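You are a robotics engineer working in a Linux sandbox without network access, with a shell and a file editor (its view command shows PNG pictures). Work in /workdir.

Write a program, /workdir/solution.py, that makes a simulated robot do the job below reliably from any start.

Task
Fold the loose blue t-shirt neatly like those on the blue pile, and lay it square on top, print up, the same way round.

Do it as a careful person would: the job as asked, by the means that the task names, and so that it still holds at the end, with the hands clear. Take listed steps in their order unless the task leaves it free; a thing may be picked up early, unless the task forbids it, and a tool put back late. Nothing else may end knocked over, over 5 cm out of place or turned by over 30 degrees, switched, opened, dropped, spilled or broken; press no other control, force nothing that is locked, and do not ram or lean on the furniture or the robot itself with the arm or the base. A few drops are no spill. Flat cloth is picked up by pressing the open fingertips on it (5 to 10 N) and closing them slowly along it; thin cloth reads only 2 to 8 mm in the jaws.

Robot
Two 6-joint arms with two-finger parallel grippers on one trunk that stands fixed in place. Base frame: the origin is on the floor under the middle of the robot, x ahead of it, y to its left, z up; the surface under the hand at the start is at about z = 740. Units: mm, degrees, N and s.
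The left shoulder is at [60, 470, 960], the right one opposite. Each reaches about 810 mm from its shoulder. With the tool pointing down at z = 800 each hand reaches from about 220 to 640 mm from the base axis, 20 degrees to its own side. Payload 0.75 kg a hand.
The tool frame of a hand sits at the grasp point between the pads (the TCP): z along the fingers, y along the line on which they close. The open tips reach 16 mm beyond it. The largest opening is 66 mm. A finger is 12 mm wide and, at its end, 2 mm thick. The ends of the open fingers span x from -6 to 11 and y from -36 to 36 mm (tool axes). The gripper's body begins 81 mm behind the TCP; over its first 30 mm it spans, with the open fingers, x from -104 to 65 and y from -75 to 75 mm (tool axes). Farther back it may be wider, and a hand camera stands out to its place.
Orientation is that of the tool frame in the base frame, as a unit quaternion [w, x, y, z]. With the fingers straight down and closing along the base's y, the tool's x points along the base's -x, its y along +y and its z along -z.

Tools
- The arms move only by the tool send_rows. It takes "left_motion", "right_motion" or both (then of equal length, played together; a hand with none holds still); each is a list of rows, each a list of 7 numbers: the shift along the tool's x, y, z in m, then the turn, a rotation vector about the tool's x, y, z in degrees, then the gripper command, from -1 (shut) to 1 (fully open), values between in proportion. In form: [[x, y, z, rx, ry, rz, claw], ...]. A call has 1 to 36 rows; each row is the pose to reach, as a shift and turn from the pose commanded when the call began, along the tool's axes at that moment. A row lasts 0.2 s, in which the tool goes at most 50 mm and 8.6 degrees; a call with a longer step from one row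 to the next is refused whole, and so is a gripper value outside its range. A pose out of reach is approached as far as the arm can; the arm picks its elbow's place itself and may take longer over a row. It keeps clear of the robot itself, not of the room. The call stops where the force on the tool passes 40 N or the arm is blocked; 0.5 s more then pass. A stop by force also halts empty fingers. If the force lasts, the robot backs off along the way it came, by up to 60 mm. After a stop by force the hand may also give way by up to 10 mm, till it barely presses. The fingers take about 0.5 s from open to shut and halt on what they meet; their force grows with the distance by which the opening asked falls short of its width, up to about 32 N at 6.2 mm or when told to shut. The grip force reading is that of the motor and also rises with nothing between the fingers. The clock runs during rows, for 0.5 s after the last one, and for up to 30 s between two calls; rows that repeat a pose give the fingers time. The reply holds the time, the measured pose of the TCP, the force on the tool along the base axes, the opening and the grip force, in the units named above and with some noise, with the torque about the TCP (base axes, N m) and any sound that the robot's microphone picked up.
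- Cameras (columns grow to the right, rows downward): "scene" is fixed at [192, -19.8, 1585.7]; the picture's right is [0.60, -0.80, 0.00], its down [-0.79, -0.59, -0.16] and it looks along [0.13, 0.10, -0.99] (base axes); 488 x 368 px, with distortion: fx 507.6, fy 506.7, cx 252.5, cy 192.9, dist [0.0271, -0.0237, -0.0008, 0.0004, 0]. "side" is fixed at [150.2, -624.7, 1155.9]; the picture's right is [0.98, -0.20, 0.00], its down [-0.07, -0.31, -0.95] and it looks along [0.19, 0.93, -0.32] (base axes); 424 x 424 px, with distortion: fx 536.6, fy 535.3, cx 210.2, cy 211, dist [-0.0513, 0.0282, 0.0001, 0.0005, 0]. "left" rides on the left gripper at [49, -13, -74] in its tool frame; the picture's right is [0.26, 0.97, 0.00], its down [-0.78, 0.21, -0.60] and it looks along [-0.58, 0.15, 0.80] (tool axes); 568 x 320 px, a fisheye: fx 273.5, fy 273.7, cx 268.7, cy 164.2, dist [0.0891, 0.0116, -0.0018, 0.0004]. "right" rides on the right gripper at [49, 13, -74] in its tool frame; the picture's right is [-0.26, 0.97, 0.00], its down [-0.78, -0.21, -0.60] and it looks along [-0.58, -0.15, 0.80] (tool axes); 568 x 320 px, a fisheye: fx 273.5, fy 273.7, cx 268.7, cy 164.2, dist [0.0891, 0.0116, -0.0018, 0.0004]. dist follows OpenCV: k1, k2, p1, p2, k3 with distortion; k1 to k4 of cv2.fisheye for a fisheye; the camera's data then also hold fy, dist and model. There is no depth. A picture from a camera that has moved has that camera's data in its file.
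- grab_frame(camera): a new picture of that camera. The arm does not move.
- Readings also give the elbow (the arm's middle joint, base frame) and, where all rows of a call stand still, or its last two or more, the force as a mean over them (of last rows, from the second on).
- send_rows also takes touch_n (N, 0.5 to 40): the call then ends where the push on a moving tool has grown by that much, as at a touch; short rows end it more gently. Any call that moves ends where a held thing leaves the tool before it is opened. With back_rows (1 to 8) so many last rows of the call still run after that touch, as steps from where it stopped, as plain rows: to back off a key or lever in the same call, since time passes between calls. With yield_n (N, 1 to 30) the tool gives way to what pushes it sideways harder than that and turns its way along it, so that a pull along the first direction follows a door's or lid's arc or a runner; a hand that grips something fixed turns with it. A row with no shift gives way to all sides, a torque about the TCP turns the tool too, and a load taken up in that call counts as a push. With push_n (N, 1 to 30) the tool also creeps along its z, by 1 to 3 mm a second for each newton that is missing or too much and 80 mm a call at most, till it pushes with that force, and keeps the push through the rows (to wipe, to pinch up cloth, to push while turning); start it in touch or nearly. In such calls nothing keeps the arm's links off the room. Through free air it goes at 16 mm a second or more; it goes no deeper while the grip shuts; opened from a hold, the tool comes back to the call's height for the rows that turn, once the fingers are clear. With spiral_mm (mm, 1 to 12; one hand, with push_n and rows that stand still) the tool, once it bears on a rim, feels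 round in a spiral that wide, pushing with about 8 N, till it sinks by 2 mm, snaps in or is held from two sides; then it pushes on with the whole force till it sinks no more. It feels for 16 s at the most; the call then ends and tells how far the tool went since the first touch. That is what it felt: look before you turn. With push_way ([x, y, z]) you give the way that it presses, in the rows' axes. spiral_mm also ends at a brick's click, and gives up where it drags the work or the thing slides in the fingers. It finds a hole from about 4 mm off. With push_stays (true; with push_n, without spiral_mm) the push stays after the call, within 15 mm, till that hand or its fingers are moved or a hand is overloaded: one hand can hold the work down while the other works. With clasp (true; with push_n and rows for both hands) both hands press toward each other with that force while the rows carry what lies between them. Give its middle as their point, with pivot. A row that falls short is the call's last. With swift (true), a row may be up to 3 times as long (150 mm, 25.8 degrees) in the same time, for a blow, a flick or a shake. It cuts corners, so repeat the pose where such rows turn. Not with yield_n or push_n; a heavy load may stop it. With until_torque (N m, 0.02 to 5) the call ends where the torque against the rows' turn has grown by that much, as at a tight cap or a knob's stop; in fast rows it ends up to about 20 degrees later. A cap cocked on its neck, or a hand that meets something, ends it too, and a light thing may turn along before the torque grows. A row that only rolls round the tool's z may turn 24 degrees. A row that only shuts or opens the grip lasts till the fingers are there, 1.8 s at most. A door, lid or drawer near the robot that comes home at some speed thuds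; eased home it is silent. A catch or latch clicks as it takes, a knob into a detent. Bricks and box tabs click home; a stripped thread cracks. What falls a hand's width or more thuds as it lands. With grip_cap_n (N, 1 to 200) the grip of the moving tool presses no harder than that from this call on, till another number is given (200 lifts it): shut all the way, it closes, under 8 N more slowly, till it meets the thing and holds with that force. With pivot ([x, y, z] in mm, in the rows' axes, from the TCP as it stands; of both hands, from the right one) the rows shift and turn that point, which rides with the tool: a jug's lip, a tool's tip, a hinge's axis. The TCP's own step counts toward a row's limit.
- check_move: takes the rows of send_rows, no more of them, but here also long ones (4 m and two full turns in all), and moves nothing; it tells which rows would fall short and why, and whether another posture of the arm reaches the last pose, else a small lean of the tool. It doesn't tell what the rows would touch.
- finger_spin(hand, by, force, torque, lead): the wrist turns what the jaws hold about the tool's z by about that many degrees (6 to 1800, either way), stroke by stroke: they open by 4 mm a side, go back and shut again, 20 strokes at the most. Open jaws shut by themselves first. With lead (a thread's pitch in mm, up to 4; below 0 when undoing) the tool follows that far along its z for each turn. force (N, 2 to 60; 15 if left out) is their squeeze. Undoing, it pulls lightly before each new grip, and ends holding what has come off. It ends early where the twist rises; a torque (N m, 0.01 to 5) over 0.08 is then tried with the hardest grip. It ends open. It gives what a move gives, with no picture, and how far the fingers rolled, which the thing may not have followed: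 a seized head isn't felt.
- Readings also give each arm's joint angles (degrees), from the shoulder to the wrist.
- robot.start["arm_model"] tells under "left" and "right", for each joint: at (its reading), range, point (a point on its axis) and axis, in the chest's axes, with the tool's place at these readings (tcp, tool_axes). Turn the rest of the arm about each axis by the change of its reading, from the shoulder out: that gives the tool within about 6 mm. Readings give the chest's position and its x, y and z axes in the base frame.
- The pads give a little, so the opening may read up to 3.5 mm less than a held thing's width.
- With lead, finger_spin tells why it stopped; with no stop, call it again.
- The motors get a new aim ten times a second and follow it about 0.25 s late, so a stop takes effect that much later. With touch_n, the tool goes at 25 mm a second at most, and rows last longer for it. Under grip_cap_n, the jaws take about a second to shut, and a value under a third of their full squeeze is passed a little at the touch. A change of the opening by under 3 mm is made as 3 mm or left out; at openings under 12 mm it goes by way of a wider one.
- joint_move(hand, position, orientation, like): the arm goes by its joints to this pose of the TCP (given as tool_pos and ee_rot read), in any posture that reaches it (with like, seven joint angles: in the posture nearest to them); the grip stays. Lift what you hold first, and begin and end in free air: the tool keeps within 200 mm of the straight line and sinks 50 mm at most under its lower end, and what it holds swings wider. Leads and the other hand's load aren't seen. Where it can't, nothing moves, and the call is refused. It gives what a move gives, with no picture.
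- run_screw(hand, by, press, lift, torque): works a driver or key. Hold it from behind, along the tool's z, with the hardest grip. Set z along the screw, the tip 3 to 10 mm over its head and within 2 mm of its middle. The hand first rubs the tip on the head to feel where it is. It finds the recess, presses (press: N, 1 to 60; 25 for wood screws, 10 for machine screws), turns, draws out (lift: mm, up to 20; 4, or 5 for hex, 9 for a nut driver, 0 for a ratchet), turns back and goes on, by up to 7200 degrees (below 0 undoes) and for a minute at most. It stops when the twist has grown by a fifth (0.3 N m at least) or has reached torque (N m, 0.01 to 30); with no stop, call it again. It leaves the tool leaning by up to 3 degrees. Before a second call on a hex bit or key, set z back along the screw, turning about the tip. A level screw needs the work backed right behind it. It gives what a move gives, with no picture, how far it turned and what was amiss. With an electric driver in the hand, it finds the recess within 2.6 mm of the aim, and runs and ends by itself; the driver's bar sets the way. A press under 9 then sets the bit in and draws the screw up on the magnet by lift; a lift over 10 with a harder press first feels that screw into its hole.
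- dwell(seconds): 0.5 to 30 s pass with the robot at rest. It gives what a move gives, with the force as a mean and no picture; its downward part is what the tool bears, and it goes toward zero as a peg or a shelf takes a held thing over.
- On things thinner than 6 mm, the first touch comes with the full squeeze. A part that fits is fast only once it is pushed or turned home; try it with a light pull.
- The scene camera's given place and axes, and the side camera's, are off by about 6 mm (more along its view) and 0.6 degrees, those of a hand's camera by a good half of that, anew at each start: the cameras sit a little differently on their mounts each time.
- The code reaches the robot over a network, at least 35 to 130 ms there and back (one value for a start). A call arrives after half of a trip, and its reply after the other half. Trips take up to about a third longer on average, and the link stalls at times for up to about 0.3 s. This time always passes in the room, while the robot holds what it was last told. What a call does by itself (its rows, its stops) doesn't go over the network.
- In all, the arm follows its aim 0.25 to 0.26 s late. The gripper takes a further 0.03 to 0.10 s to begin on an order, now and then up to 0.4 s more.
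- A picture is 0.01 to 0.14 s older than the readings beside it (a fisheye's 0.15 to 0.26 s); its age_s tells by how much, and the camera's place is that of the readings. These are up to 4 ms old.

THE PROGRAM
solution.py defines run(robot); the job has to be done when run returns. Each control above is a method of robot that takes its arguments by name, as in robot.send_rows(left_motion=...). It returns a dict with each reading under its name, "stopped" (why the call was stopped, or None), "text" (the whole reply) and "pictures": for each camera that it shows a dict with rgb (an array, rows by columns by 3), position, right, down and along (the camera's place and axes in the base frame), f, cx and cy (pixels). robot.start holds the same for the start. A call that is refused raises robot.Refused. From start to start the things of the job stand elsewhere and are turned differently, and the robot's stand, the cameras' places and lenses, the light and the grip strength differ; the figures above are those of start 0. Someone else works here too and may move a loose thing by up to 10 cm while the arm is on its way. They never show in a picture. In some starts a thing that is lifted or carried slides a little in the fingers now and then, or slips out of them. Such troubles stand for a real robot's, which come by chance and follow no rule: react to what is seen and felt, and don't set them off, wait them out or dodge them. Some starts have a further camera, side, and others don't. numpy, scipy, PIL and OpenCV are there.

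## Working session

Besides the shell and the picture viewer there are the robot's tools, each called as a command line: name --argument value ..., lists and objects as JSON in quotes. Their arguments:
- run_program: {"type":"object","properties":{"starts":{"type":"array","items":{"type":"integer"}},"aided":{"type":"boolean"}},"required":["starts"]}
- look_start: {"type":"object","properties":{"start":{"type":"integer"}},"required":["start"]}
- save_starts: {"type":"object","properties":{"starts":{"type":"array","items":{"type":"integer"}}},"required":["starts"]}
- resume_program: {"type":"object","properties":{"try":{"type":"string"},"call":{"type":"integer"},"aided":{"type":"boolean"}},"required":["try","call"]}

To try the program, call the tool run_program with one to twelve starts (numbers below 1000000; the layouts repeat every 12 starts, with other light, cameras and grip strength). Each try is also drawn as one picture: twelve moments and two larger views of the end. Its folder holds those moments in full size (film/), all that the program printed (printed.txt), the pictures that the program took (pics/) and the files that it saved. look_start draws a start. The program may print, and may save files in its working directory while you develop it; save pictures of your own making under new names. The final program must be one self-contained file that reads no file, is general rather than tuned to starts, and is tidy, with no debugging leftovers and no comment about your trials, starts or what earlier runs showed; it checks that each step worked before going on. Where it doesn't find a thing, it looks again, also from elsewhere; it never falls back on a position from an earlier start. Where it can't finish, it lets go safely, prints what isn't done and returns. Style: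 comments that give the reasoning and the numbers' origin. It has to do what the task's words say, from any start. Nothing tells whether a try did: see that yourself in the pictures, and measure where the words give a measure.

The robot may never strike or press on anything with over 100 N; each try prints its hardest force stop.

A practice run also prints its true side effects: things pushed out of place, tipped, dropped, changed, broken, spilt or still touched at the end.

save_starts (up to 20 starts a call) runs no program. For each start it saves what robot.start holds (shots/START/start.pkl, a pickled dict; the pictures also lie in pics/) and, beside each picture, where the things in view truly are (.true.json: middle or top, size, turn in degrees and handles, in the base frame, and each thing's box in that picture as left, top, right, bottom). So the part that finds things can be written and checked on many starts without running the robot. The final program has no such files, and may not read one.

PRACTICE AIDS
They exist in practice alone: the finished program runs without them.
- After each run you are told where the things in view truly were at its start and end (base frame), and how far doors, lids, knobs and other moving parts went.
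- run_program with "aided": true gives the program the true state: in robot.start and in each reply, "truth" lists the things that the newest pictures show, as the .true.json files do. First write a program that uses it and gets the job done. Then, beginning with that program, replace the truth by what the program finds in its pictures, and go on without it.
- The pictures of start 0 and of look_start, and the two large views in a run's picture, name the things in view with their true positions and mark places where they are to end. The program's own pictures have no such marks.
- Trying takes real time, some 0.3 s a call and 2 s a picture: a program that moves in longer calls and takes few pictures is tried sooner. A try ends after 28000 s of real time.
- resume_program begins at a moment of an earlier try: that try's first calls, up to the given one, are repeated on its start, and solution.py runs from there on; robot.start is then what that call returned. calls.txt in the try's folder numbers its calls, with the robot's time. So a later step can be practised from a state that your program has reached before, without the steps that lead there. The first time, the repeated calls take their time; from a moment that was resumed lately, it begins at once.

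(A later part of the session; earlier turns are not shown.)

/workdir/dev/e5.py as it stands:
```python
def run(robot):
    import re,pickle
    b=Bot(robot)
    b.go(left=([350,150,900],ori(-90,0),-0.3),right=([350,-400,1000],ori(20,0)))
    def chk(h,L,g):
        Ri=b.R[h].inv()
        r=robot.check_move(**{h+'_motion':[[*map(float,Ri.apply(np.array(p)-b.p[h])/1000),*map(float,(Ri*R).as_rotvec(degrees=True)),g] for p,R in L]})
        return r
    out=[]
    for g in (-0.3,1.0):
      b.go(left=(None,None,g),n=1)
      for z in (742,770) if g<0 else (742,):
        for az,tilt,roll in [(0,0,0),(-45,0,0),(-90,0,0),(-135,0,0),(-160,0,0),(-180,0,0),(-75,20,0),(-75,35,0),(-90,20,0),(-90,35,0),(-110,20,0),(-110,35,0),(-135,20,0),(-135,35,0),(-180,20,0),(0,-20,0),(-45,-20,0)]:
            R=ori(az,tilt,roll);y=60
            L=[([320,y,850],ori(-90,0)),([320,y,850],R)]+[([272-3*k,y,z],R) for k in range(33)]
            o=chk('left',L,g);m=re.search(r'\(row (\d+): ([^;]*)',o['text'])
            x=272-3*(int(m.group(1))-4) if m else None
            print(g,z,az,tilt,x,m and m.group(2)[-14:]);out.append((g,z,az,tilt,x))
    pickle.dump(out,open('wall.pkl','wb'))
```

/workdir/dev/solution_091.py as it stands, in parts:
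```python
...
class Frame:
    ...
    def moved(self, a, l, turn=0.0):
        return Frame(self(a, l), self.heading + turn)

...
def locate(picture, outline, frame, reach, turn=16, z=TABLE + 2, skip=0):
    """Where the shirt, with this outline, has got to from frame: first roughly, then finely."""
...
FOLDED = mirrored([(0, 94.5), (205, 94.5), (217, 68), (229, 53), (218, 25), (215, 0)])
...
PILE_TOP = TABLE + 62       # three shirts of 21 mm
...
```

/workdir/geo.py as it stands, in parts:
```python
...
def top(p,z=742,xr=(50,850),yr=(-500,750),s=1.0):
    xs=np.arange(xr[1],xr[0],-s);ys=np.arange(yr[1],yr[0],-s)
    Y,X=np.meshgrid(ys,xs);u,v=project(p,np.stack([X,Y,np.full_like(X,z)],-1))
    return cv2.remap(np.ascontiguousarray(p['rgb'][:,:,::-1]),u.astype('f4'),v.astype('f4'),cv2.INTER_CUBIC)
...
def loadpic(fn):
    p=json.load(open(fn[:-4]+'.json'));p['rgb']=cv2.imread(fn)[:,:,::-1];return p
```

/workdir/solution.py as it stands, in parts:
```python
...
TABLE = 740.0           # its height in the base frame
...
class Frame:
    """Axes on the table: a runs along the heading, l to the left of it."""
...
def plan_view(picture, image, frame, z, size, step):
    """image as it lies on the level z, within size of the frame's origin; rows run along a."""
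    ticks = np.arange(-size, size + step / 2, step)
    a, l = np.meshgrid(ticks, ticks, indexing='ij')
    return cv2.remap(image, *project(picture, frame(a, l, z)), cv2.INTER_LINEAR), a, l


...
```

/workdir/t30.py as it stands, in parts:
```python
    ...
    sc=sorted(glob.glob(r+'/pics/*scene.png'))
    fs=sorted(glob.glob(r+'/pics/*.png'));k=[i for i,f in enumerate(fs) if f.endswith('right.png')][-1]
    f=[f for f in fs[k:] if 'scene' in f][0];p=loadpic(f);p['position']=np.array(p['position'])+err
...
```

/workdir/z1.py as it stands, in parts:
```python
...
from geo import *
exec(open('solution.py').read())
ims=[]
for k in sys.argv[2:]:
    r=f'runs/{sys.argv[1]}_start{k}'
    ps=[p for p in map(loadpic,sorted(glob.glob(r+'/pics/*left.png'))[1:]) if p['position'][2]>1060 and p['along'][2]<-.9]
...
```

View /workdir/m1.png

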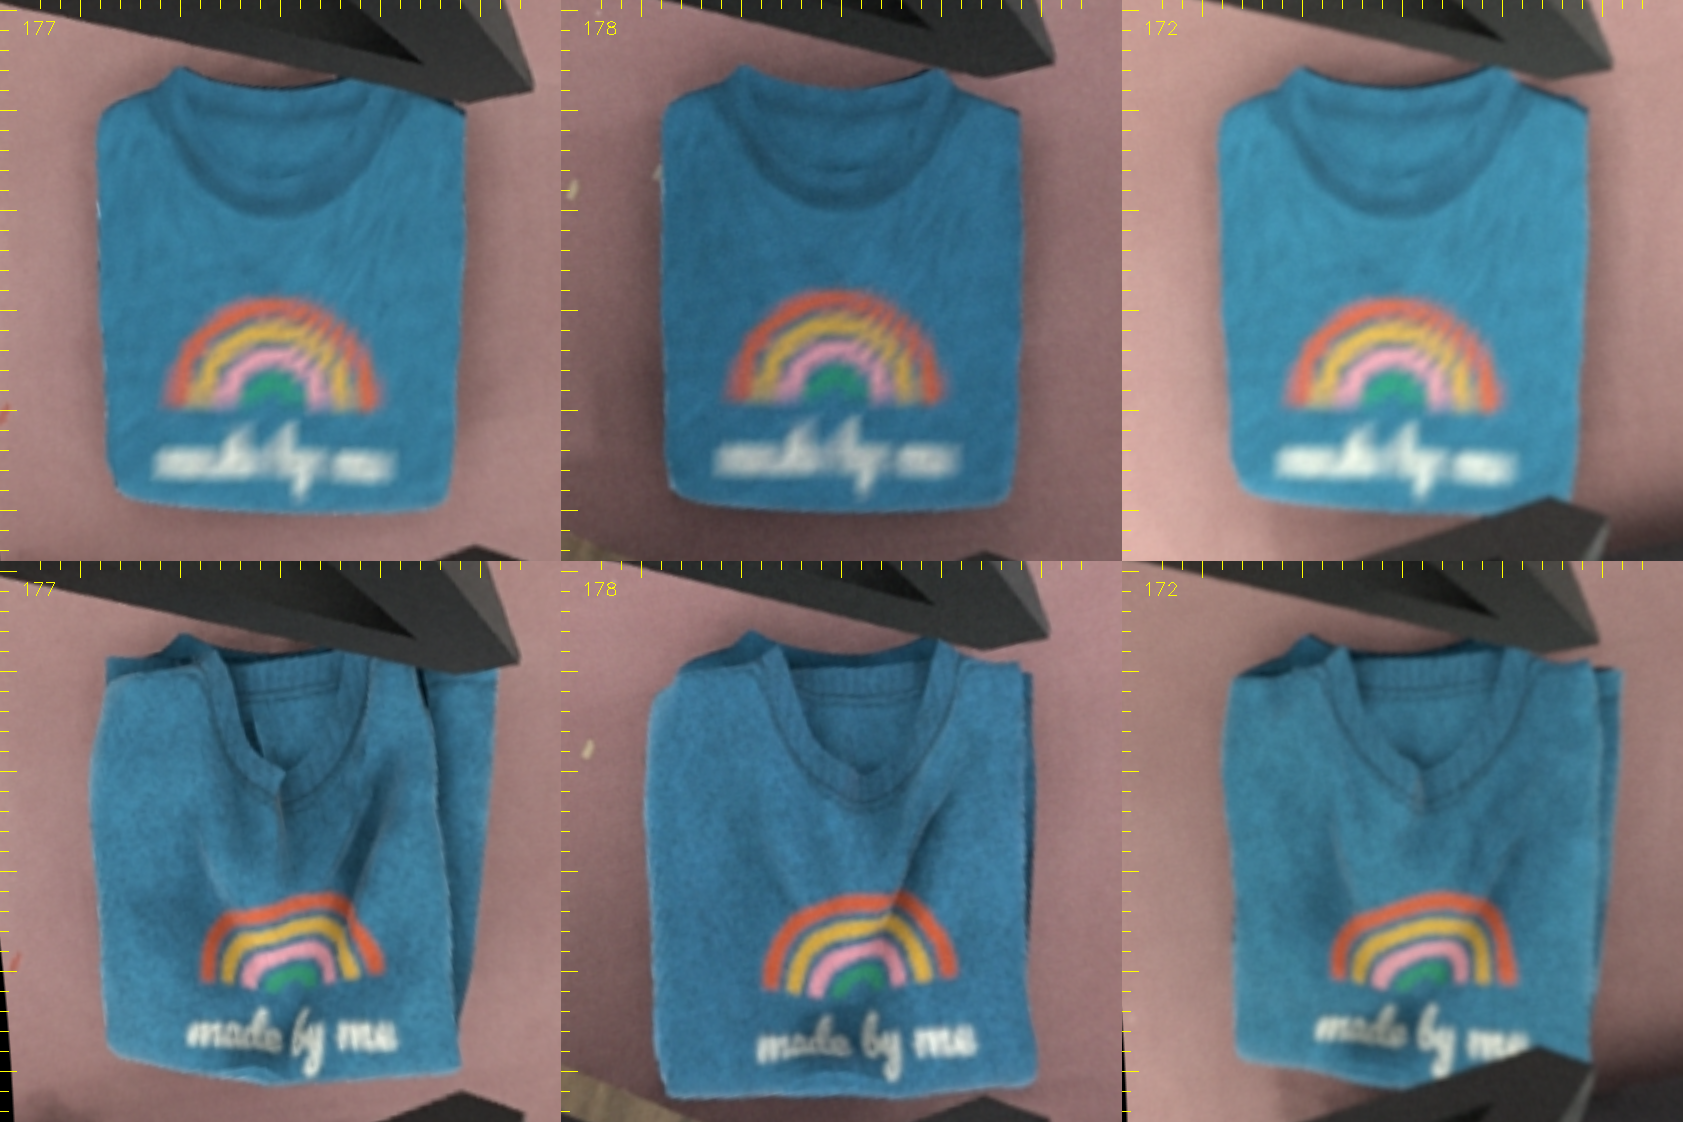

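View /workdir/runs/091_start177/film.png

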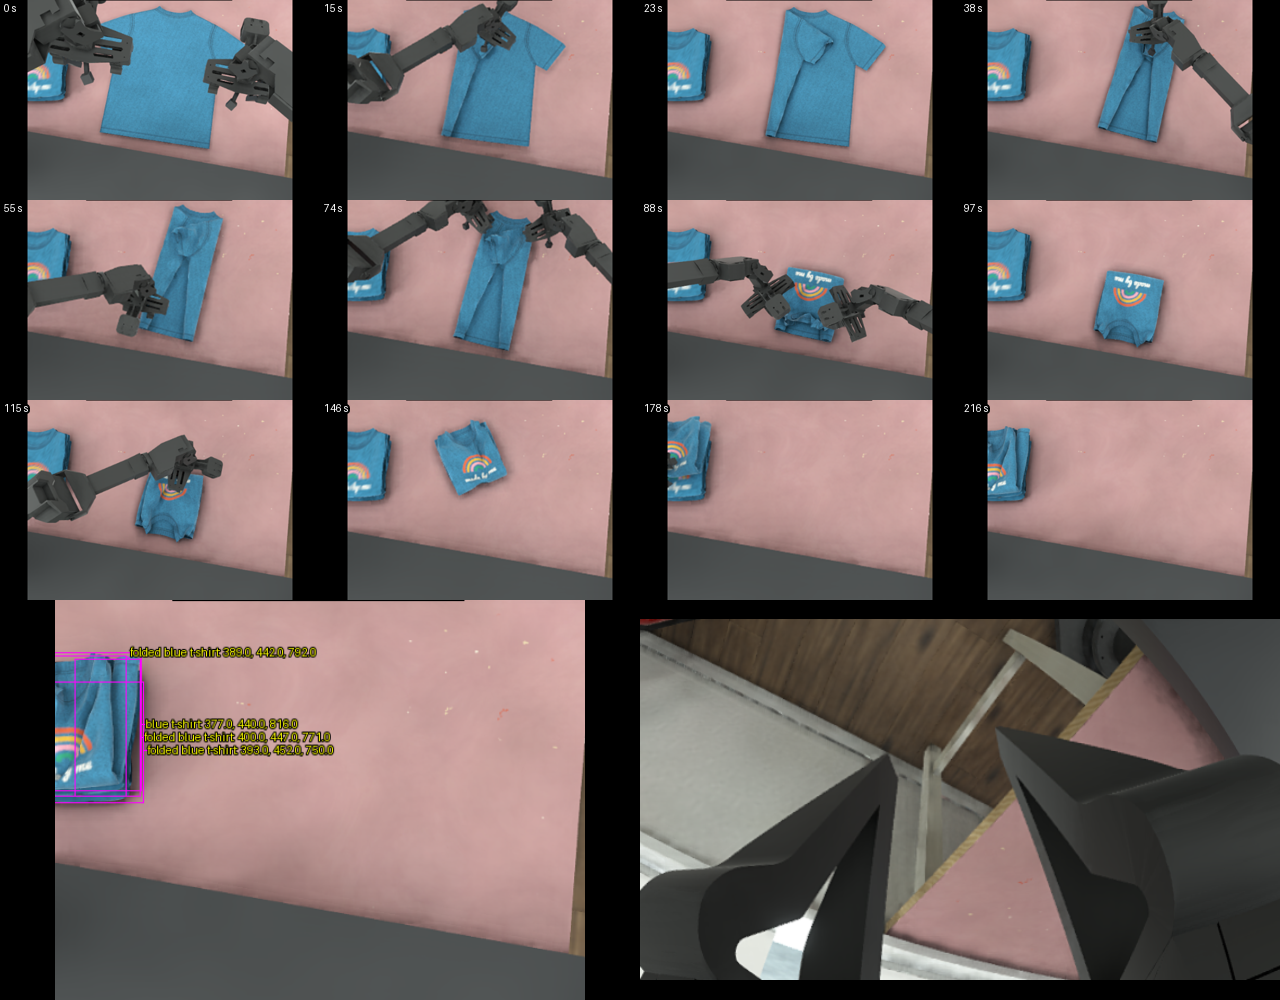

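```bash
cd /workdir && cat e5.py; cat > z2.py <<'E'
import glob,cv2,numpy as np,sys
from geo import *
exec(open('solution.py').read())
r=sys.argv[1];ims=[]
for spec in sys.argv[2:]:
    n,x,y=spec.split(',')
    p=loadpic(glob.glob(f'{r}/pics/{n}*.png')[0])
    im=np.ascontiguousarray(plan_view(p,np.ascontiguousarray(p['rgb'][:,:,::-1]),Frame((float(x),float(y)),0),TABLE+14,200,1)[0][::-1,::-1])
    cv2.putText(im,n,(3,14),0,0.45,(0,255,255),1);ims.append(im)
c=4
while len(ims)%c:ims.append(ims[0]*0)
cv2.imwrite('m1.png',np.vstack([np.hstack(ims[i:i+c]) for i in range(0,len(ims),c)]))
E
python z2.py runs/091_start177 052,450,0 069,450,0 072,330,0 075,330,0 077,330,0 082,330,0 095,330,0 103,480,100
```

```text
# top views of the packet through the steps: after the half fold, after turning (scene), and each look from above the pile
import glob,cv2,numpy as np,sys,re,ast
from geo import loadpic
exec(open('dev/solution_087.py').read())
num=lambda s:[float(x) for x in re.findall(r'-?\d+\.?\d*(?:e-?\d+)?',s)]
rows=[]
for r in sys.argv[1:]:
    r='runs/'+r;L=open(r+'/log.txt').read();sc=sorted(glob.glob(r+'/pics/*scene.png'))[1:];ims=[]
    pk=[num(x) for x in re.findall(r'\npacket (.*)',L)]
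    for tag,q in(('half',pk[0]),('round',pk[-1])):
        p=loadpic(sc[int(re.findall(r'MARK %s (\d+)'%tag,L)[-1])-1]);ims.append(plan_view(p,np.ascontiguousarray(p['rgb'][:,:,::-1]),Frame(q[:2],q[2]).moved(115,0),TABLE+14,150,1)[0][::-1,::-1])
    s=num(re.findall(r'\nseen (.*)',L)[-1]);G=Frame(s[:2],s[2])
    ps=[p for p in map(loadpic,sorted(glob.glob(r+'/pics/*left.png'))[1:]) if p['position'][2]>1060 and p['along'][2]<-.9]
    n=len(re.findall(r'\n(?:over )?lies ',L))
    for p in (ps[-n],ps[-1]):
        im=np.ascontiguousarray(plan_view(p,np.ascontiguousarray(p['rgb'][:,:,::-1]),G.moved(140,0),PILE_TOP+10,150,1)[0][::-1,::-1])
        cv2.polylines(im,[np.array([(150-l,150-(a-140)) for a,l in PILE]).round().astype('i4')],True,(0,255,255),1);ims.append(im)
    im=np.ascontiguousarray(np.hstack(ims));cv2.putText(im,r[5:],(3,14),0,0.45,(0,255,255),1);rows.append(im)
cv2.imwrite('m.png',np.vstack(rows))
```

View /workdir/m1.png

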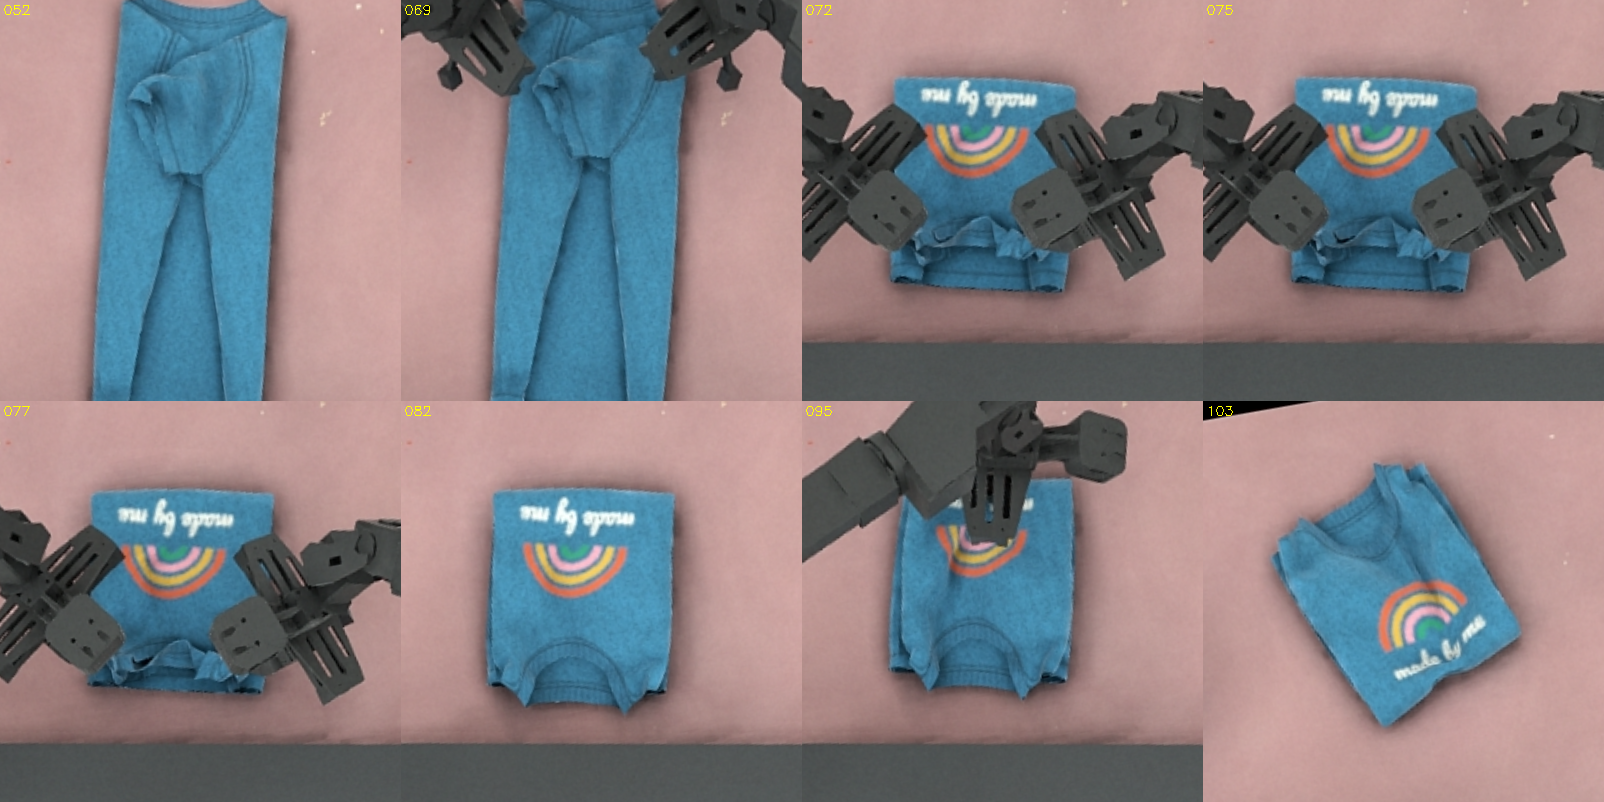

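```bash
cd /workdir && cat src/dev.py src/rs.py src/r1.py src/p1.py; for i in 1 2 4 5 6 7 8 9; do echo "--x$i"; cat src/x$i.py; done; cat rs.py rk.py cks.txt; cat runs/091_start177/calls.txt | sed -n 78,104p | cut -c1-160
```

```text
def log(*a):
    with open('log.txt','a') as f: print(*a,file=f)
def show(arms,tag,hs=HANDS):
    l=arms.last
    log(tag,'t',l['time_s'],*[f"| {h[0]} {arms.goal[h][0].round(0)} e{arms.lag(h).round(0)} F{np.round(l[h+'_contact_force'])} w{l[h+'_gripper_width']}" for h in hs])
TRUTH={};N=[0]
def dev_picture(rep):
    N[0]+='scene' in rep['pictures']
    for t in rep.get('truth',[]):
        if t['name']=='blue t-shirt':TRUTH['shirt']=t
        elif t['centre'][2]>785:TRUTH['pile']=t
def truth(tag):
    log('MARK',tag,N[0])
    if 'pile' in TRUTH and tag in('bare','pile','pivot','over','laid','end','end2'):log('PILE',tag,TRUTH['pile']['centre'],TRUTH['pile']['yaw']+90)
    if 'shirt' in TRUTH:log('TRUTH',tag,{k:(np.round(v).astype(int).tolist()) for k,v in TRUTH['shirt'].items() if k in('corners','top_z','own_corners','neck')})
def which(robot):
    p=np.array(robot.start['left_tool_pos']);return KEYS[min(KEYS,key=lambda k:np.linalg.norm(p-k))]
MARK=[None]
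def freeze(o):
    if isinstance(o,Frame):return ('F',o.origin[:2].tolist(),o.heading)
    if isinstance(o,Spot):return ('S',freeze(o.__dict__))
    if isinstance(o,Rot):return ('R',o.as_quat().tolist())
    if isinstance(o,np.ndarray):return ('A',o.tolist())
    if isinstance(o,dict):return ('D',{k:freeze(v) for k,v in o.items()})
    if isinstance(o,(list,tuple)):return ('L',[freeze(v) for v in o])
    return ('V',o.item() if isinstance(o,np.generic) else o)
def thaw(t):
    k,v=t[:2]
    if k=='F':return Frame(v,t[2])
    if k=='S':s=Spot.__new__(Spot);s.__dict__.update(thaw(v));return s
    return {'R':lambda:Rot.from_quat(v),'A':lambda:np.array(v),'D':lambda:{a:thaw(b) for a,b in v.items()},'L':lambda:[thaw(b) for b in v],'V':lambda:v}[k]()
CALLS=[0]
def count(robot):
    class W:
        start=robot.start;Refused=robot.Refused
        def __getattr__(s,n):CALLS[0]+=1;return getattr(robot,n)
    return W()
def check(name,arms,*args):
    open('ck_%s.txt'%name,'w').write(repr(freeze([name,CALLS[0],arms.goal,arms.scene_error,args,TRUTH,arms.last['time_s'],arms.last['left_tool_pos']])));log('CHECK',name,CALLS[0])
PROBE=False
def probe_tow(arms,pile,grip,tips,travel,picks):
    k=[i for i in picks if pile.local(tips[i])[1]<-150];P=lambda i:pose('left',tips[i],posture(travel[i]-90+grip.azimuth),spare=35)
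    arms.play({'left':[P(i) for i in k]})
    for i in picks[len(k):]:
        arms.play({'left':[P(i)]});rep=arms.robot.grab_frame(camera='side');dev_picture(rep)
        log('PROBE',pile.local(tips[i]).round(),round(tips[i][2]-PILE_TOP),[(t['centre'],t.get('yaw')) for t in rep['truth'] if t['name']!='blue t-shirt'][:1])
    return picks[-1:]
RS={129.8: (0, ((241.64944467, 404.17137653), 3.84035770628736), ((294.04965537, 105.43807647), 8.0)), 129.1: (11, ((239.39167055, 427.26346817), 27.73570458892838), ((391.47559591, 161.16815543), 26.0)), 125.0: (4, ((213.94228801, 477.60466183), -11.224196551216844), ((246.60576866, 122.06895924), -8.0)), 126.4: (5, ((274.02085533, 379.45140541), 2.000000000000017), ((290.76624528, 71.84842766), 2.0)), 106.0: (8, ((291.66709783, 337.04010997), 21.849843901782812), ((410.96552638, 50.38756617), 17.0))}
STOP=False
def restore(robot):
    cks=[thaw(c) for c in CKS]
    name,calls,goal,err,args,tr,t,pos=min(cks,key=lambda c:abs(c[6]-robot.start['time_s'])+np.linalg.norm(np.array(c[7])-robot.start['left_tool_pos']))
    arms=Arms(robot);arms.goal={h:tuple(g) for h,g in goal.items()};arms.scene_error=err;TRUTH.update(tr);truth('pile')
    MARK[0]=args[-1];CALLS[0]=calls;arms.robot=count(robot)
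    log('RESUME',name,calls,t,robot.start['time_s'])
    return arms,name,args
def run(robot):
    arms,name,args=restore(robot)
    try:
        if name=='tow':
            frame,pile,mark=args;pile,view,seen=persist(arms,tow_onto,frame,pile)
        elif name=='held':
            grip,pile,view,seen,mark=args;tow_held(arms,grip,pile,view,seen)
        else:pile,view,seen,mark=args
        if name!='square':check('square',arms,pile,view,seen,mark)
        if STOP:
            lies=on_pile(arms,view,seen,mark);truth('over');log('over lies', lies.origin[:2].round(), round(lies.heading, 1));truth('end');return
        draw_square(arms,pile,view,seen,mark)
    except Trouble as t:print(t)
VAR={}
import re
def rows_of(arms,h,poses):
    tip0,rot0,_=arms.goal[h];back,tcp0=rot0.inv(),tip0-rot0.apply(TIP)
    return [[*(back.apply(tip-rot.apply(TIP)-tcp0)/1000).tolist(),*(back*rot).as_rotvec(degrees=True).tolist(),0.4] for tip,rot in poses]
def run(robot):
    arms=Arms(robot);arms.park();h='left'
    arms.play({h:[(np.array([330,150,900.]),posture(-140,10),48)]})
    xs=np.arange(290,165,-5);first=True
    for az in (-90,-110,-130,-150,-180):
      for tilt in (0,14,28,40):
        out=[]
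        for y in (100,0,-60,-100,-130,-160,-200):
            P=[(np.array([x,y,745.]),posture(az,tilt)) for x in xs]
            r=robot.check_move(left_motion=rows_of(arms,h,P))
            if first or (az,tilt,y)==(-150,14,-100):log({k:v for k,v in r.items() if k!='pictures'});first=False
            with open('raw.txt','a') as f:print(az,tilt,y,r['text'].replace('\n',' / '),file=f)
    # what is the base after a short row
    arms.play({h:[(np.array([260,-100,800.]),posture(-150,14),48)]});show(arms,'a',[h])
    g=arms.goal[h]
    r=robot.send_rows(left_motion=rows_of(arms,h,[(np.array([x,-100,800.]),posture(-150,14)) for x in (240,220,200,185)]));log(r['text'])
    arms.last=r;arms.goal[h]=(np.array([185,-100,800.]),posture(-150,14),48);show(arms,'b',[h])
    arms.play({h:[(np.array([260,-100,800.]),posture(-150,14),48)]});show(arms,'c',[h]);log(arms.last['text'])
    arms.picture('scene');arms.picture('side')
--x1
def sleeve(hand, frame):
    s=SIDE[hand];edge=np.array([315,238*s]);at=edge-11*unit(118*s)[:2]
    return Spot(hand,SHIRT,frame,edge,at,28*s)
def drag(arms,spots,start,goal):
    ref=np.mean([s.at for s in spots],axis=0)
    common=np.mean([s.frame.origin-start.origin for s in spots],axis=0)/2
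    paths={};n=int(max(np.linalg.norm(goal(*s.at)-start(*s.at)) for s in spots)/18)+3
    for s in spots:
        own=s.frame.origin-start.origin;paths[s.hand]=[]
        for u in np.linspace(0,1,n):
            f=Frame(start(*ref)*(1-u)+goal(*ref)*u,start.heading*(1-u)+goal.heading*u).moved(*-ref).shifted(own-common*u)
            tip=f(*s.at,CLOTH+12)-8*unit(f.heading+90*SIDE[s.hand])
            paths[s.hand].append(carried(s.hand,tip,posture(f.heading+s.azimuth)))
        s.frame=f
    arms.play(paths);show(arms,'drag')
def flip(arms,s,travel,skew,v):
    h=s.hand;sg=SIDE[h];t0=arms.goal[h][0]*[1,1,0];way=unit(s.frame.heading-sg*(90-skew));path=[]
    for u in np.linspace(0,1,17)[1:]:
        tip=t0+way*travel*(1-np.cos(u*np.pi))/2+[0,0,CLOTH+12+0.32*travel*np.sin(u*np.pi)+4*u]
        path.append(carried(h,tip,posture(s.frame.heading+s.azimuth*(1-2*u))))
    arms.play({h:path});show(arms,'end',[h]);arms.picture('scene');arms.picture(h)
    if v==0:let_go(arms,[h]);return
    w=unit(s.frame.heading-sg*118+sg*56)
    dz=(CLOTH+(12 if v==1 else 7)+(4 if sg>0 else 0))-arms.tip(h)[2]
    tip,rot,_=arms.goal[h];op=36
    P=[(tip,rot,op),(tip+[0,0,dz],rot,op)]+[(tip+way*d+[0,0,dz+up],leaned(h,tip+way*d+[0,0,dz+up],rot),op) for d,up in ((15,0),(30,0),(45,2),(55,20),(55,50),(40,90))]
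    arms.play({h:P})
def run(robot):
    arms=Arms(robot);k=which(robot);v=k%3;skew=(3,6)[k//3%2];log('variant',v,skew)
    arms.park();F=find_shirt(arms)
    S={h:sleeve(h,F) for h in HANDS};pinch(arms,list(S.values()))
    T=Frame((210,0),0);drag(arms,list(S.values()),F,T);arms.picture('scene');truth('centred')
    flip(arms,S['right'],212,skew,v);arms.park(['right']);arms.picture('scene');truth('first')
    flip(arms,S['left'],212,skew,v);arms.park();arms.picture('scene');truth('second')
--x2
VAR={}
def run(robot):
    arms=Arms(robot);k=which(robot);VAR.update(a=28,spare=12,x0=208,inner=(140,148)[k%2],end=185,land=-5);log(VAR)
    try:
        arms.park();F,rim=find_strip(arms,fold_sides(arms))
        fold_in_half(arms,F,rim);arms.picture('scene');truth('half')
    except Trouble as e:
        log('TROUBLE',e);print(e)
--x4
PROBE=True;STOP=True
CLIMB=[(-150,-37),(-130,10),(-110,45),(-85,75),(-55,105),(-25,120)]
SETTLE=[(-70,118),(-42,92),(-18,58),(0,18)]
--x5
def run(robot):
    arms=Arms(robot);arms.park()
    for y,az in((493,77),(450,77),(470,117),(430,117)):
        arms.play({'left':[(np.array([330.,y,900]),posture(az),46)]})
        for roll,opening,z in((4,46,797),(0,46,797),(-4,46,797),(4,20,797),(0,0,812),(4,46,785),(4,46,812),(4,46,860),(0,40,860),(-8,40,860)):
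            rot=Rot.from_rotvec(unit(az-180)*np.radians(roll))*posture(az)
            tip0,rot0,_=arms.goal['left'];back,tcp0=rot0.inv(),tip0-rot0.apply(TIP)
            xs=np.arange(280,195,-4.)
            rows=[[*(back.apply(np.array([x,y,z])-rot.apply(TIP)-tcp0)/1000).tolist(),*(back*rot).as_rotvec(degrees=True).tolist(),claw(opening)] for x in xs]
            t=robot.check_move(left_motion=rows)['text']
            m=re.search(r'row (\d+)',t)
            log(y,az,'roll',roll,'open',opening,'z',z,'first short x',xs[int(m[1])-1] if m else None,t.replace('\n',' ')[:110] if roll==4 and z==797 and opening==46 else '')
--x6
VAR={}
def run(robot):
    arms=Arms(robot);arms.goal['left']=(np.array([374,255,765.]),posture(3.3),0)
    pile=Frame((265,401.5),3.3);top=802
    path = [pose('left', pile(90, l, top + up), Rot.from_rotvec(unit(pile.heading+180)*np.radians(lean))*posture(pile.heading)) for l, up,lean in CLIMB]
    arms.send({'left':path},dict(swift=True))
    show(arms,'laid');arms.picture('left');let_go(arms, ['left'], 40)
    look_down(arms, pile(100, 30)); truth('end');arms.picture('side')
--x7
VAR={}
def run(robot):
    arms=Arms(robot);k,P,W=RS[min(RS,key=lambda t:abs(t-robot.start['time_s']))]
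    VAR.update(bal=95,so=66,sb=58,sg=10,fa=8,trace=1);VAR.update(OVER);log(VAR)
    try:
        P,W,top=Frame(*P),Frame(*W),802
        W,rim=find_packet(arms,W);truth('round')
        g=(scoop if 'sl' in VAR else take_side)(arms,W,rim)
        def mark(t):
            arms.picture('left');T=TRUTH['shirt'];log('TR',t,'tip',P.local(arms.tip('left')).round(),round(arms.tip('left')[2]-top),[(*P.local(np.array(c,float)).round().astype(int).tolist(),round(c[2]-top)) for c in T['own_corners'][:2]+[T['neck']]],P.local(np.array(T['corners'],float)).round().astype(int).tolist())
        mark('pinched');arms.picture('scene');truth('pivot')
        path=[]
        for a,l,z,yaw,lean,tilt,m in VAR['way']:
            t=P.heading+90+yaw
            path.append(pose('left',P(g.got[0]+VAR['fa']+a,l,top+z),Rot.from_rotvec(unit(t+90)*np.radians(lean))*posture(t-90,tilt),spare=35))
            if m:arms.play({'left':path});path=[];mark((a,l,z))
        if 'sl' in VAR:arms.play({'left':[arms.nudge('left',P.axes[1]*d+[0,0,z],40) for d,z in ((0,0),(0,0),(20,4),(45,12),(70,30),(80,80))]})
        else:let_go(arms,['left'],40)
        look_down(arms,P(165,0));truth('over');mark('over')
        if 'pb' in VAR:
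            az=VAR.get('az',-90)
            f=Spot('left',FOLDED,P,(0,-94.5*np.sign(-az)),az,VAR['po'],0,top,top,thick=30)
            f.inward=np.array([1.,0]);f.at=np.array([0,np.sign(az)*60.])
            if az<0:arms.play({'left':[pose('left',P(60,0,top+150),posture(0),44)]})
            sight(arms,f,(90,50,24))
            f.edge=np.array([0,np.sign(az)*40.]);f.at=np.array([VAR['fa']+VAR['pb']-VAR['po']/2,VAR.get('pl',0)])
            log('frame',f.frame.origin-P.origin)
            pinch(arms,[f],within=7,give=VAR['pg']);mark('fold')
            arms.play({'left':[pose('left',f.frame(f.got[0]+(VAR['pe']-f.got[0])*u,f.got[1],top+f.rise+VAR['pz']),f.rot) for u in np.linspace(0,1,6)]});mark('drawn')
            let_go(arms,['left'],40)
            look_down(arms,P(135,0))
        truth('end')
    except Trouble as e:
        log('TROUBLE',e);print(e)
--x8
def run(robot):
    arms=Arms(robot);arms.park();show(arms,'park')
    like={h:arms.last[h+'_joint angles'] for h in HANDS};log(like)
    def probe(tag):
        arms.play({h:[(np.array([450.,150*SIDE[h],850]),posture(0),66)] for h in HANDS});show(arms,tag)
        log('  rot',[(arms.rot(h)*arms.goal[h][1].inv()).as_rotvec(degrees=True).round(1) for h in HANDS])
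    def sync():
        for h in HANDS:
            tip,rot=np.array([300.0,540.0*SIDE[h],995.0]),posture(-50*SIDE[h]);x,y,z,w=rot.as_quat()
            try:
                arms.last=robot.joint_move(hand=h,position=(tip-rot.apply(TIP)).tolist(),orientation=[w,x,y,z],like=list(like[h]))
                arms.goal[h]=(tip,rot,66);log(arms.last['text'].replace('\n',' ; ')[:420]);show(arms,'sync')
            except robot.Refused as e:log('REF',e)
    probe('p0');arms.park()
    probe('p1')
    # out of reach in the middle
    arms.play({'left':[(np.array([x,150,850.]),posture(0),66) for x in (500,540,580,620,660,700,660,620,580,540,500)]})
    log(arms.last['text'].replace('\n',' ; ')[-700:]);show(arms,'short')
    probe('p2');arms.park();sync();probe('p3')
    arms.play({h:[(np.array([x,150*SIDE[h],850.]),posture(0),66) for x in ((500,540,580,620,660,700,660,620,580,540,500) if h=='left' else (500,))] for h in HANDS})
    log(arms.last['text'].replace('\n',' ; ')[-700:]);show(arms,'short2')
    probe('p4');sync();probe('p5')
--x9
def run(robot):
    def snap():
        for c in ('left','side'):
            try: robot.grab_frame(camera=c)
            except Exception as e: pass
    snap()
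    for i in range(7):
        r=robot.send_rows(left_motion=[[0,0,0.001,0,0,0,claw(46)]])
        log(i,r['left_tool_pos'],r['left_contact_force'],r['left_gripper_width'],r['stopped'])
        snap()
        if r['stopped']:break
# builds src/rs.py: time -> (start, P, W) for resuming just before the side pinch
import glob,re,sys
D={}
for r in sorted(sum((glob.glob(f'runs/{q}*') for q in sys.argv[1].split(',')),[])):
    L=open(r+'/log.txt').read()
    m=re.search(r'^P \[ *(\S+) +(\S+) .*?\] (\S+) W \[ *(\S+) +(\S+) .*?\] (\S+)',L,re.M)
    if not m or 'MARK end2' not in L:continue
    c=[l.split() for l in open(r+'/calls.txt') if l[0].isdigit()]
    p=[i for i in range(len(c)-1) if c[i][3]==c[i+1][3]=='grab_frame']
    i=p[-3]-1;v=list(map(float,m.groups()))
    D[float(c[i][1])]=(int(r.split('start')[1]),((v[0],v[1]),v[2]),((v[3],v[4]),v[5]));print(r,'call',c[i][0],c[i][1])
open('src/rs.py','w').write('RS=%r\n'%D)
# python rk.py name "VAR overrides" run_start ... : solution.py that resumes at these checkpoints
import sys,os
os.system('python mk.py x3')
name,over,*rs=sys.argv[1:]
cks=[open('runs/%s/ck_%s.txt'%(r.replace('_','_start'),name)).read() for r in rs]
open('solution.py','a').write('CK=['+','.join(cks)+']\nVAR.update(dict(%s))\n'%over+'''
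def run(robot):
    arms=Arms(robot);cks=[thaw(c) for c in CK]
    name,n,arms.goal,arms.scene_error,args,T=min(cks,key=lambda c:np.linalg.norm(c[2]['left'][0]-arms.tip('left')))
    TRUTH.update(T);log(%r);globals()['go_'+name](arms,*args)
def go_lay_over(arms,frame,rim,corners):
    log('strip',frame.origin[:2].round(),round(frame.heading,1));truth('drawn')
    frame,_,p=find_packet(arms,lay_over(arms,frame,rim,corners));truth('half');rainbow(p,frame,TABLE+28)
def go_tow(arms,grip,pile,mark):
    draw_square(arms,tow(arms,grip,pile),mark)
'''%over)

78 111.7 s send_rows
79 113.9 s send_rows
80 115.3 s send_rows
81 115.4 s grab_frame
82 123.3 s send_rows
83 128.7 s send_rows
84 131.1 s send_rows
85 134.1 s send_rows
86 136.9 s send_rows
87 137.0 s grab_frame
88 141.8 s send_rows
89 142.0 s grab_frame
90 145.9 s send_rows
91 146.0 s grab_frame
92 147.4 s send_rows
93 147.5 s grab_frame
94 148.6 s send_rows
95 151.4 s send_rows
96 151.5 s grab_frame
97 153.1 s send_rows
98 153.2 s grab_frame
99 154.7 s send_rows
100 155.5 s send_rows
101 156.8 s send_rows
102 158.3 s send_rows
103 158.4 s grab_frame
104 162.4 s send_rows
```

```bash
cd /workdir && cat > z3.py <<'E'
# unaided runs: packet after half fold, at the fold pinch, after turning, after tow, at the end
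import glob,cv2,numpy as np,sys
from geo import *
exec(open('dev/solution_091.py').read())
rows=[]
for k in sys.argv[2:]:
    r=f'runs/{sys.argv[1]}_start{k}'
    fs=sorted(glob.glob(r+'/pics/*.png'));fs=[f for f in fs if '/000_' not in f]
    P=[loadpic(f) for f in fs];top=[i for i,(f,p) in enumerate(zip(fs,P)) if 'left' in f and p['position'][2]>1060 and p['along'][2]<-.9]
    sc=[i for i,f in enumerate(fs) if 'scene' in f]
    half=max(i for i in sc if i<top[0]);later=[i for i in sc if i>top[0]]
    t=[l.split() for l in open('tr.txt') if l.startswith(r[5:9]+k+' ')][0];F=Frame(np.array(t[9:11],float),float(t[11])+90).moved(-114.5,0)
    def v(i,G,z,a=115):
        im=np.ascontiguousarray(plan_view(P[i],np.ascontiguousarray(P[i]['rgb'][:,:,::-1]),G.moved(a,0),z,150,1)[0][::-1,::-1])
        cv2.putText(im,k+' '+fs[i].split('/')[-1][:3],(3,14),0,0.45,(0,255,255),1);return im
    H=locate(P[half],FOLDED,Frame((440,0),180),120,32,TABLE+14)
    R=locate(P[later[2]],FOLDED,F.moved(52,-335),120,32,TABLE+14)
    over=[i for i in top if i>later[3]]
    print(k,[fs[i].split('/')[-1] for i in (half,*later[:3])],H.origin.round(),H.heading)
    rows.append(np.hstack([v(half,H,TABLE+14),v(later[1],H,TABLE+14),v(later[2],R,TABLE+14),v(over[0],F,PILE_TOP+10,160),v(over[-1],F,PILE_TOP+10)]))
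cv2.imwrite('m1.png',np.vstack(rows))
E
python z3.py 091 170 172 177 179
```

```text
170 ['087_scene.png', '094_scene.png', '101_scene.png', '109_scene.png'] [406.  40.   0.] 176.0
172 ['078_scene.png', '083_scene.png', '090_scene.png', '098_scene.png'] [430.  37.   0.] 175.0
177 ['082_scene.png', '087_scene.png', '095_scene.png', '103_scene.png'] [445.  18.   0.] 178.5
179 ['081_scene.png', '086_scene.png', '094_scene.png', '102_scene.png'] [425.  21.   0.] 176.0
```

View /workdir/m1.png

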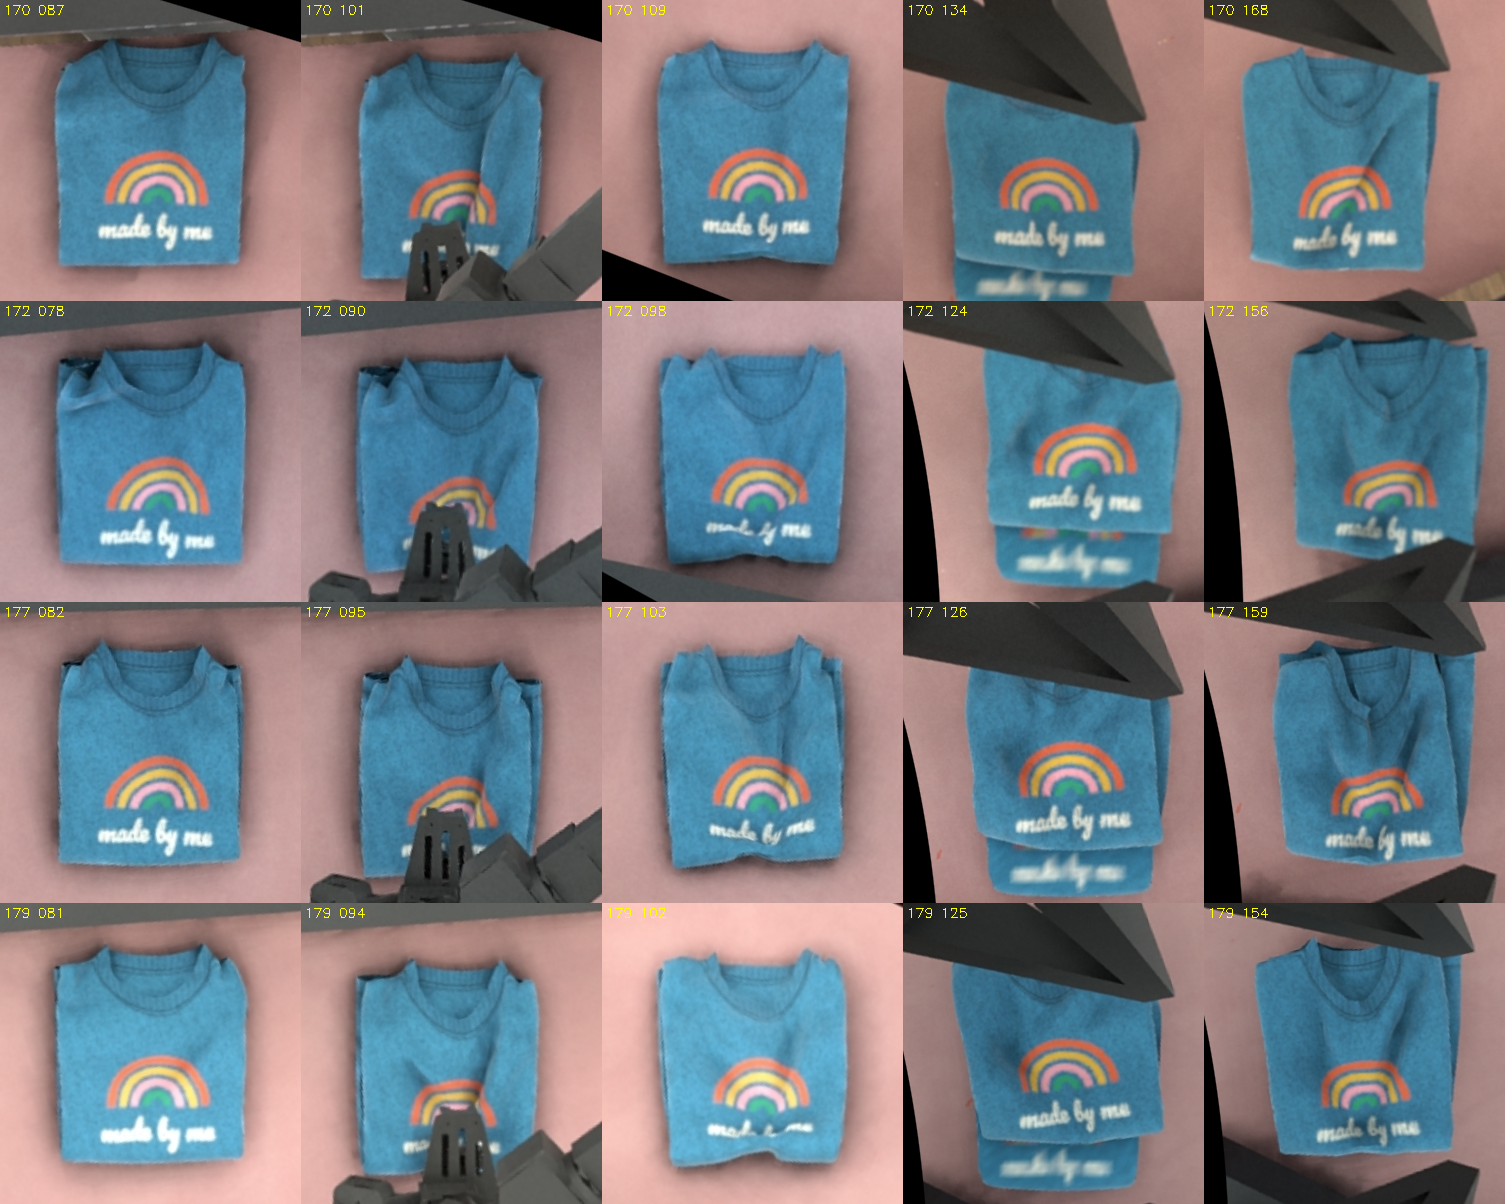

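```bash
cd /workdir && grep -H "CHECK square" runs/090_*/log.txt; echo 090 > cks.txt; sed -n '/CHECK square/,$p' runs/090_start160/log.txt | cut -c1-220; cat e6.py
```

```text
runs/090_start156/log.txt:CHECK square 113
runs/090_start157/log.txt:CHECK square 115
runs/090_start158/log.txt:CHECK square 116
runs/090_start159/log.txt:CHECK square 111
runs/090_start160/log.txt:CHECK square 109
runs/090_start161/log.txt:CHECK square 106
runs/090_start162/log.txt:CHECK square 104
runs/090_start163/log.txt:CHECK square 119
runs/090_start164/log.txt:CHECK square 117
runs/090_start165/log.txt:CHECK square 106
runs/090_start166/log.txt:CHECK square 108
runs/090_start167/log.txt:CHECK square 105
CHECK square 109
rainbow 0.94 (array([118., -12.]), 9.0)
  print [ 64. -24.] 9
MARK over 20
PILE over [339.0, 468.0, 792.0] -16.0
TRUTH over {'corners': [[465, 362, 778], [481, 539, 826], [299, 551, 807], [267, 378, 814]], 'top_z': 845, 'own_corners': [[471, 477, 800], [427, 358, 773], [419, 508, 823], [412, 444, 815]], 'neck': [471, 449, 781]}
over lies [ 63. -19.] 7.6
  look left [12. -2.] -4 0.99 lag [ 2. -2.  2.] tilt 0.0 az 90.0 rise 0
draw 5 [-28.   8.   0.] plan (array([34., -9.]), 3.6)
  look left [-17.   4.] 4 0.95 lag [ 4. -5.  3.] tilt 0.0 az 90.0 rise 0
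   press [('l', 0.23, np.float64(808.8), np.float64(3.4), 4.2)]
   press [('l', 0.23, np.float64(806.5), np.float64(2.7), 4.5)]
   press [('l', 0.23, np.float64(805.4), np.float64(3.2), 4.6)]
   press [('l', 0.23, np.float64(803.6), np.float64(3.0), 8.3)]
   press [('l', 0.23, np.float64(803.2), np.float64(3.5), 7.0)]
   press [('l', 0.23, np.float64(802.2), np.float64(3.6), 8.1)]
   press [('l', 0.23, np.float64(801.3), np.float64(3.6), 10.6)]
   press [('l', 0.23, np.float64(800.9), np.float64(4.0), 12.5)]
down t 169.8 | l [279. 469. 797.] e[ 4. -4.  4.] F[ 1.  0. 12.] w44.2
  miss left [ 2. -1.]
shut t 171.8 | l [279. 469. 797.] e[12. -6.  7.] F[ 2. -2. 19.] w5.5
drawn t 173.6 | l [261. 479. 815.] e[ 1. -6. -0.] F[ 7.  0. -4.] w3.5
rainbow 0.87 (array([81., -4.]), 5.0)
  print [ 26. -13.] 5
lies [ 25. -10.] 2.6 [23. 21. 29. 31.]
MARK laid 20
PILE laid [339.0, 469.0, 792.0] -16.0
TRUTH laid {'corners': [[413, 337, 795], [460, 539, 824], [269, 561, 808], [233, 395, 813]], 'top_z': 839, 'own_corners': [[453, 474, 809], [408, 353, 798], [394, 513, 820], [383, 449, 813]], 'neck': [456, 441, 799]}
draw 5 [-25.   6.   0.] plan (array([-0., -3.]), 0.4)
  look left [-6.  1.] -6 0.93 lag [ 1. -3.  4.] tilt 0.0 az 90.0 rise 0
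   press [('l', 0.23, np.float64(808.8), np.float64(3.4), 5.1)]
   press [('l', 0.23, np.float64(806.6), np.float64(2.8), 4.4)]
   press [('l', 0.23, np.float64(804.7), np.float64(2.5), 5.7)]
   press [('l', 0.23, np.float64(803.3), np.float64(2.5), 6.9)]
   press [('l', 0.23, np.float64(802.6), np.float64(3.0), 7.1)]
   press [('l', 0.23, np.float64(801.1), np.float64(2.6), 11.6)]
   press [('l', 0.23, np.float64(801.0), np.float64(3.3), 11.9)]
   press [('l', 0.23, np.float64(800.5), np.float64(3.7), 15.2)]
down t 192.2 | l [264. 480. 797.] e[ 4. -4.  4.] F[-2.  2. 15.] w43.9
  miss left [-0.  1.]
shut t 195.7 | l [264. 480. 797.] e[10. -5.  6.] F[-2. -1. 18.] w4.0
drawn t 197.5 | l [250. 486. 814.] e[ 3. -5. -0.] F[ 8.  1. -4.] w3.5
rainbow 0.68 (array([52., -4.]), 2.0)
  print [ -3. -10.] 2
lies [-4. -5.] -0.4 [6. 7. 8. 7.]
MARK laid 20
PILE laid [339.0, 469.0, 792.0] -16.0
TRUTH laid {'corners': [[384, 336, 801], [436, 535, 829], [247, 569, 807], [207, 407, 810]], 'top_z': 839, 'own_corners': [[427, 474, 809], [382, 354, 807], [371, 518, 820], [358, 454, 813]], 'neck': [429, 442, 813]}
MARK end 20
PILE end [339.0, 469.0, 792.0] -16.0
TRUTH end {'corners': [[384, 336, 801], [436, 535, 829], [247, 569, 807], [207, 407, 810]], 'top_z': 839, 'own_corners': [[427, 474, 809], [382, 354, 807], [371, 518, 820], [358, 454, 813]], 'neck': [429, 442, 813]}
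# dev runs: last top view of each try, with the pile's outline
import glob,cv2,numpy as np,sys,re,ast
from geo import loadpic
exec(open('dev/solution_087.py').read())
num=lambda s:[float(x) for x in re.findall(r'-?\d+\.?\d*(?:e-?\d+)?',s)]
ims=[]
for r in sorted(sum((glob.glob('runs/%s*'%q) for q in sys.argv[1].split(',')),[])):
    L=open(r+'/log.txt').read()
    if '\nseen ' not in L:continue
    s=num(re.findall(r'\nseen (.*)',L)[-1]);G=Frame(s[:2],s[2])
    p=[p for p in map(loadpic,sorted(glob.glob(r+'/pics/*left.png'))[1:]) if p['position'][2]>1060 and p['along'][2]<-.9][-1]
    im=np.ascontiguousarray(plan_view(p,np.ascontiguousarray(p['rgb'][:,:,::-1]),G.moved(115,0),PILE_TOP+10,150,1)[0][::-1,::-1])
    cv2.polylines(im,[np.array([(150-l,150-(a-115)) for a,l in PILE]).round().astype('i4')],True,(0,255,255),1)
    cv2.putText(im,r[5:],(3,14),0,0.45,(0,255,255),1);ims.append(im)
c=4
while len(ims)%c:ims.append(ims[0]*0)
cv2.imwrite('m.png',np.vstack([np.hstack(ims[i:i+c]) for i in range(0,len(ims),c)]))
```

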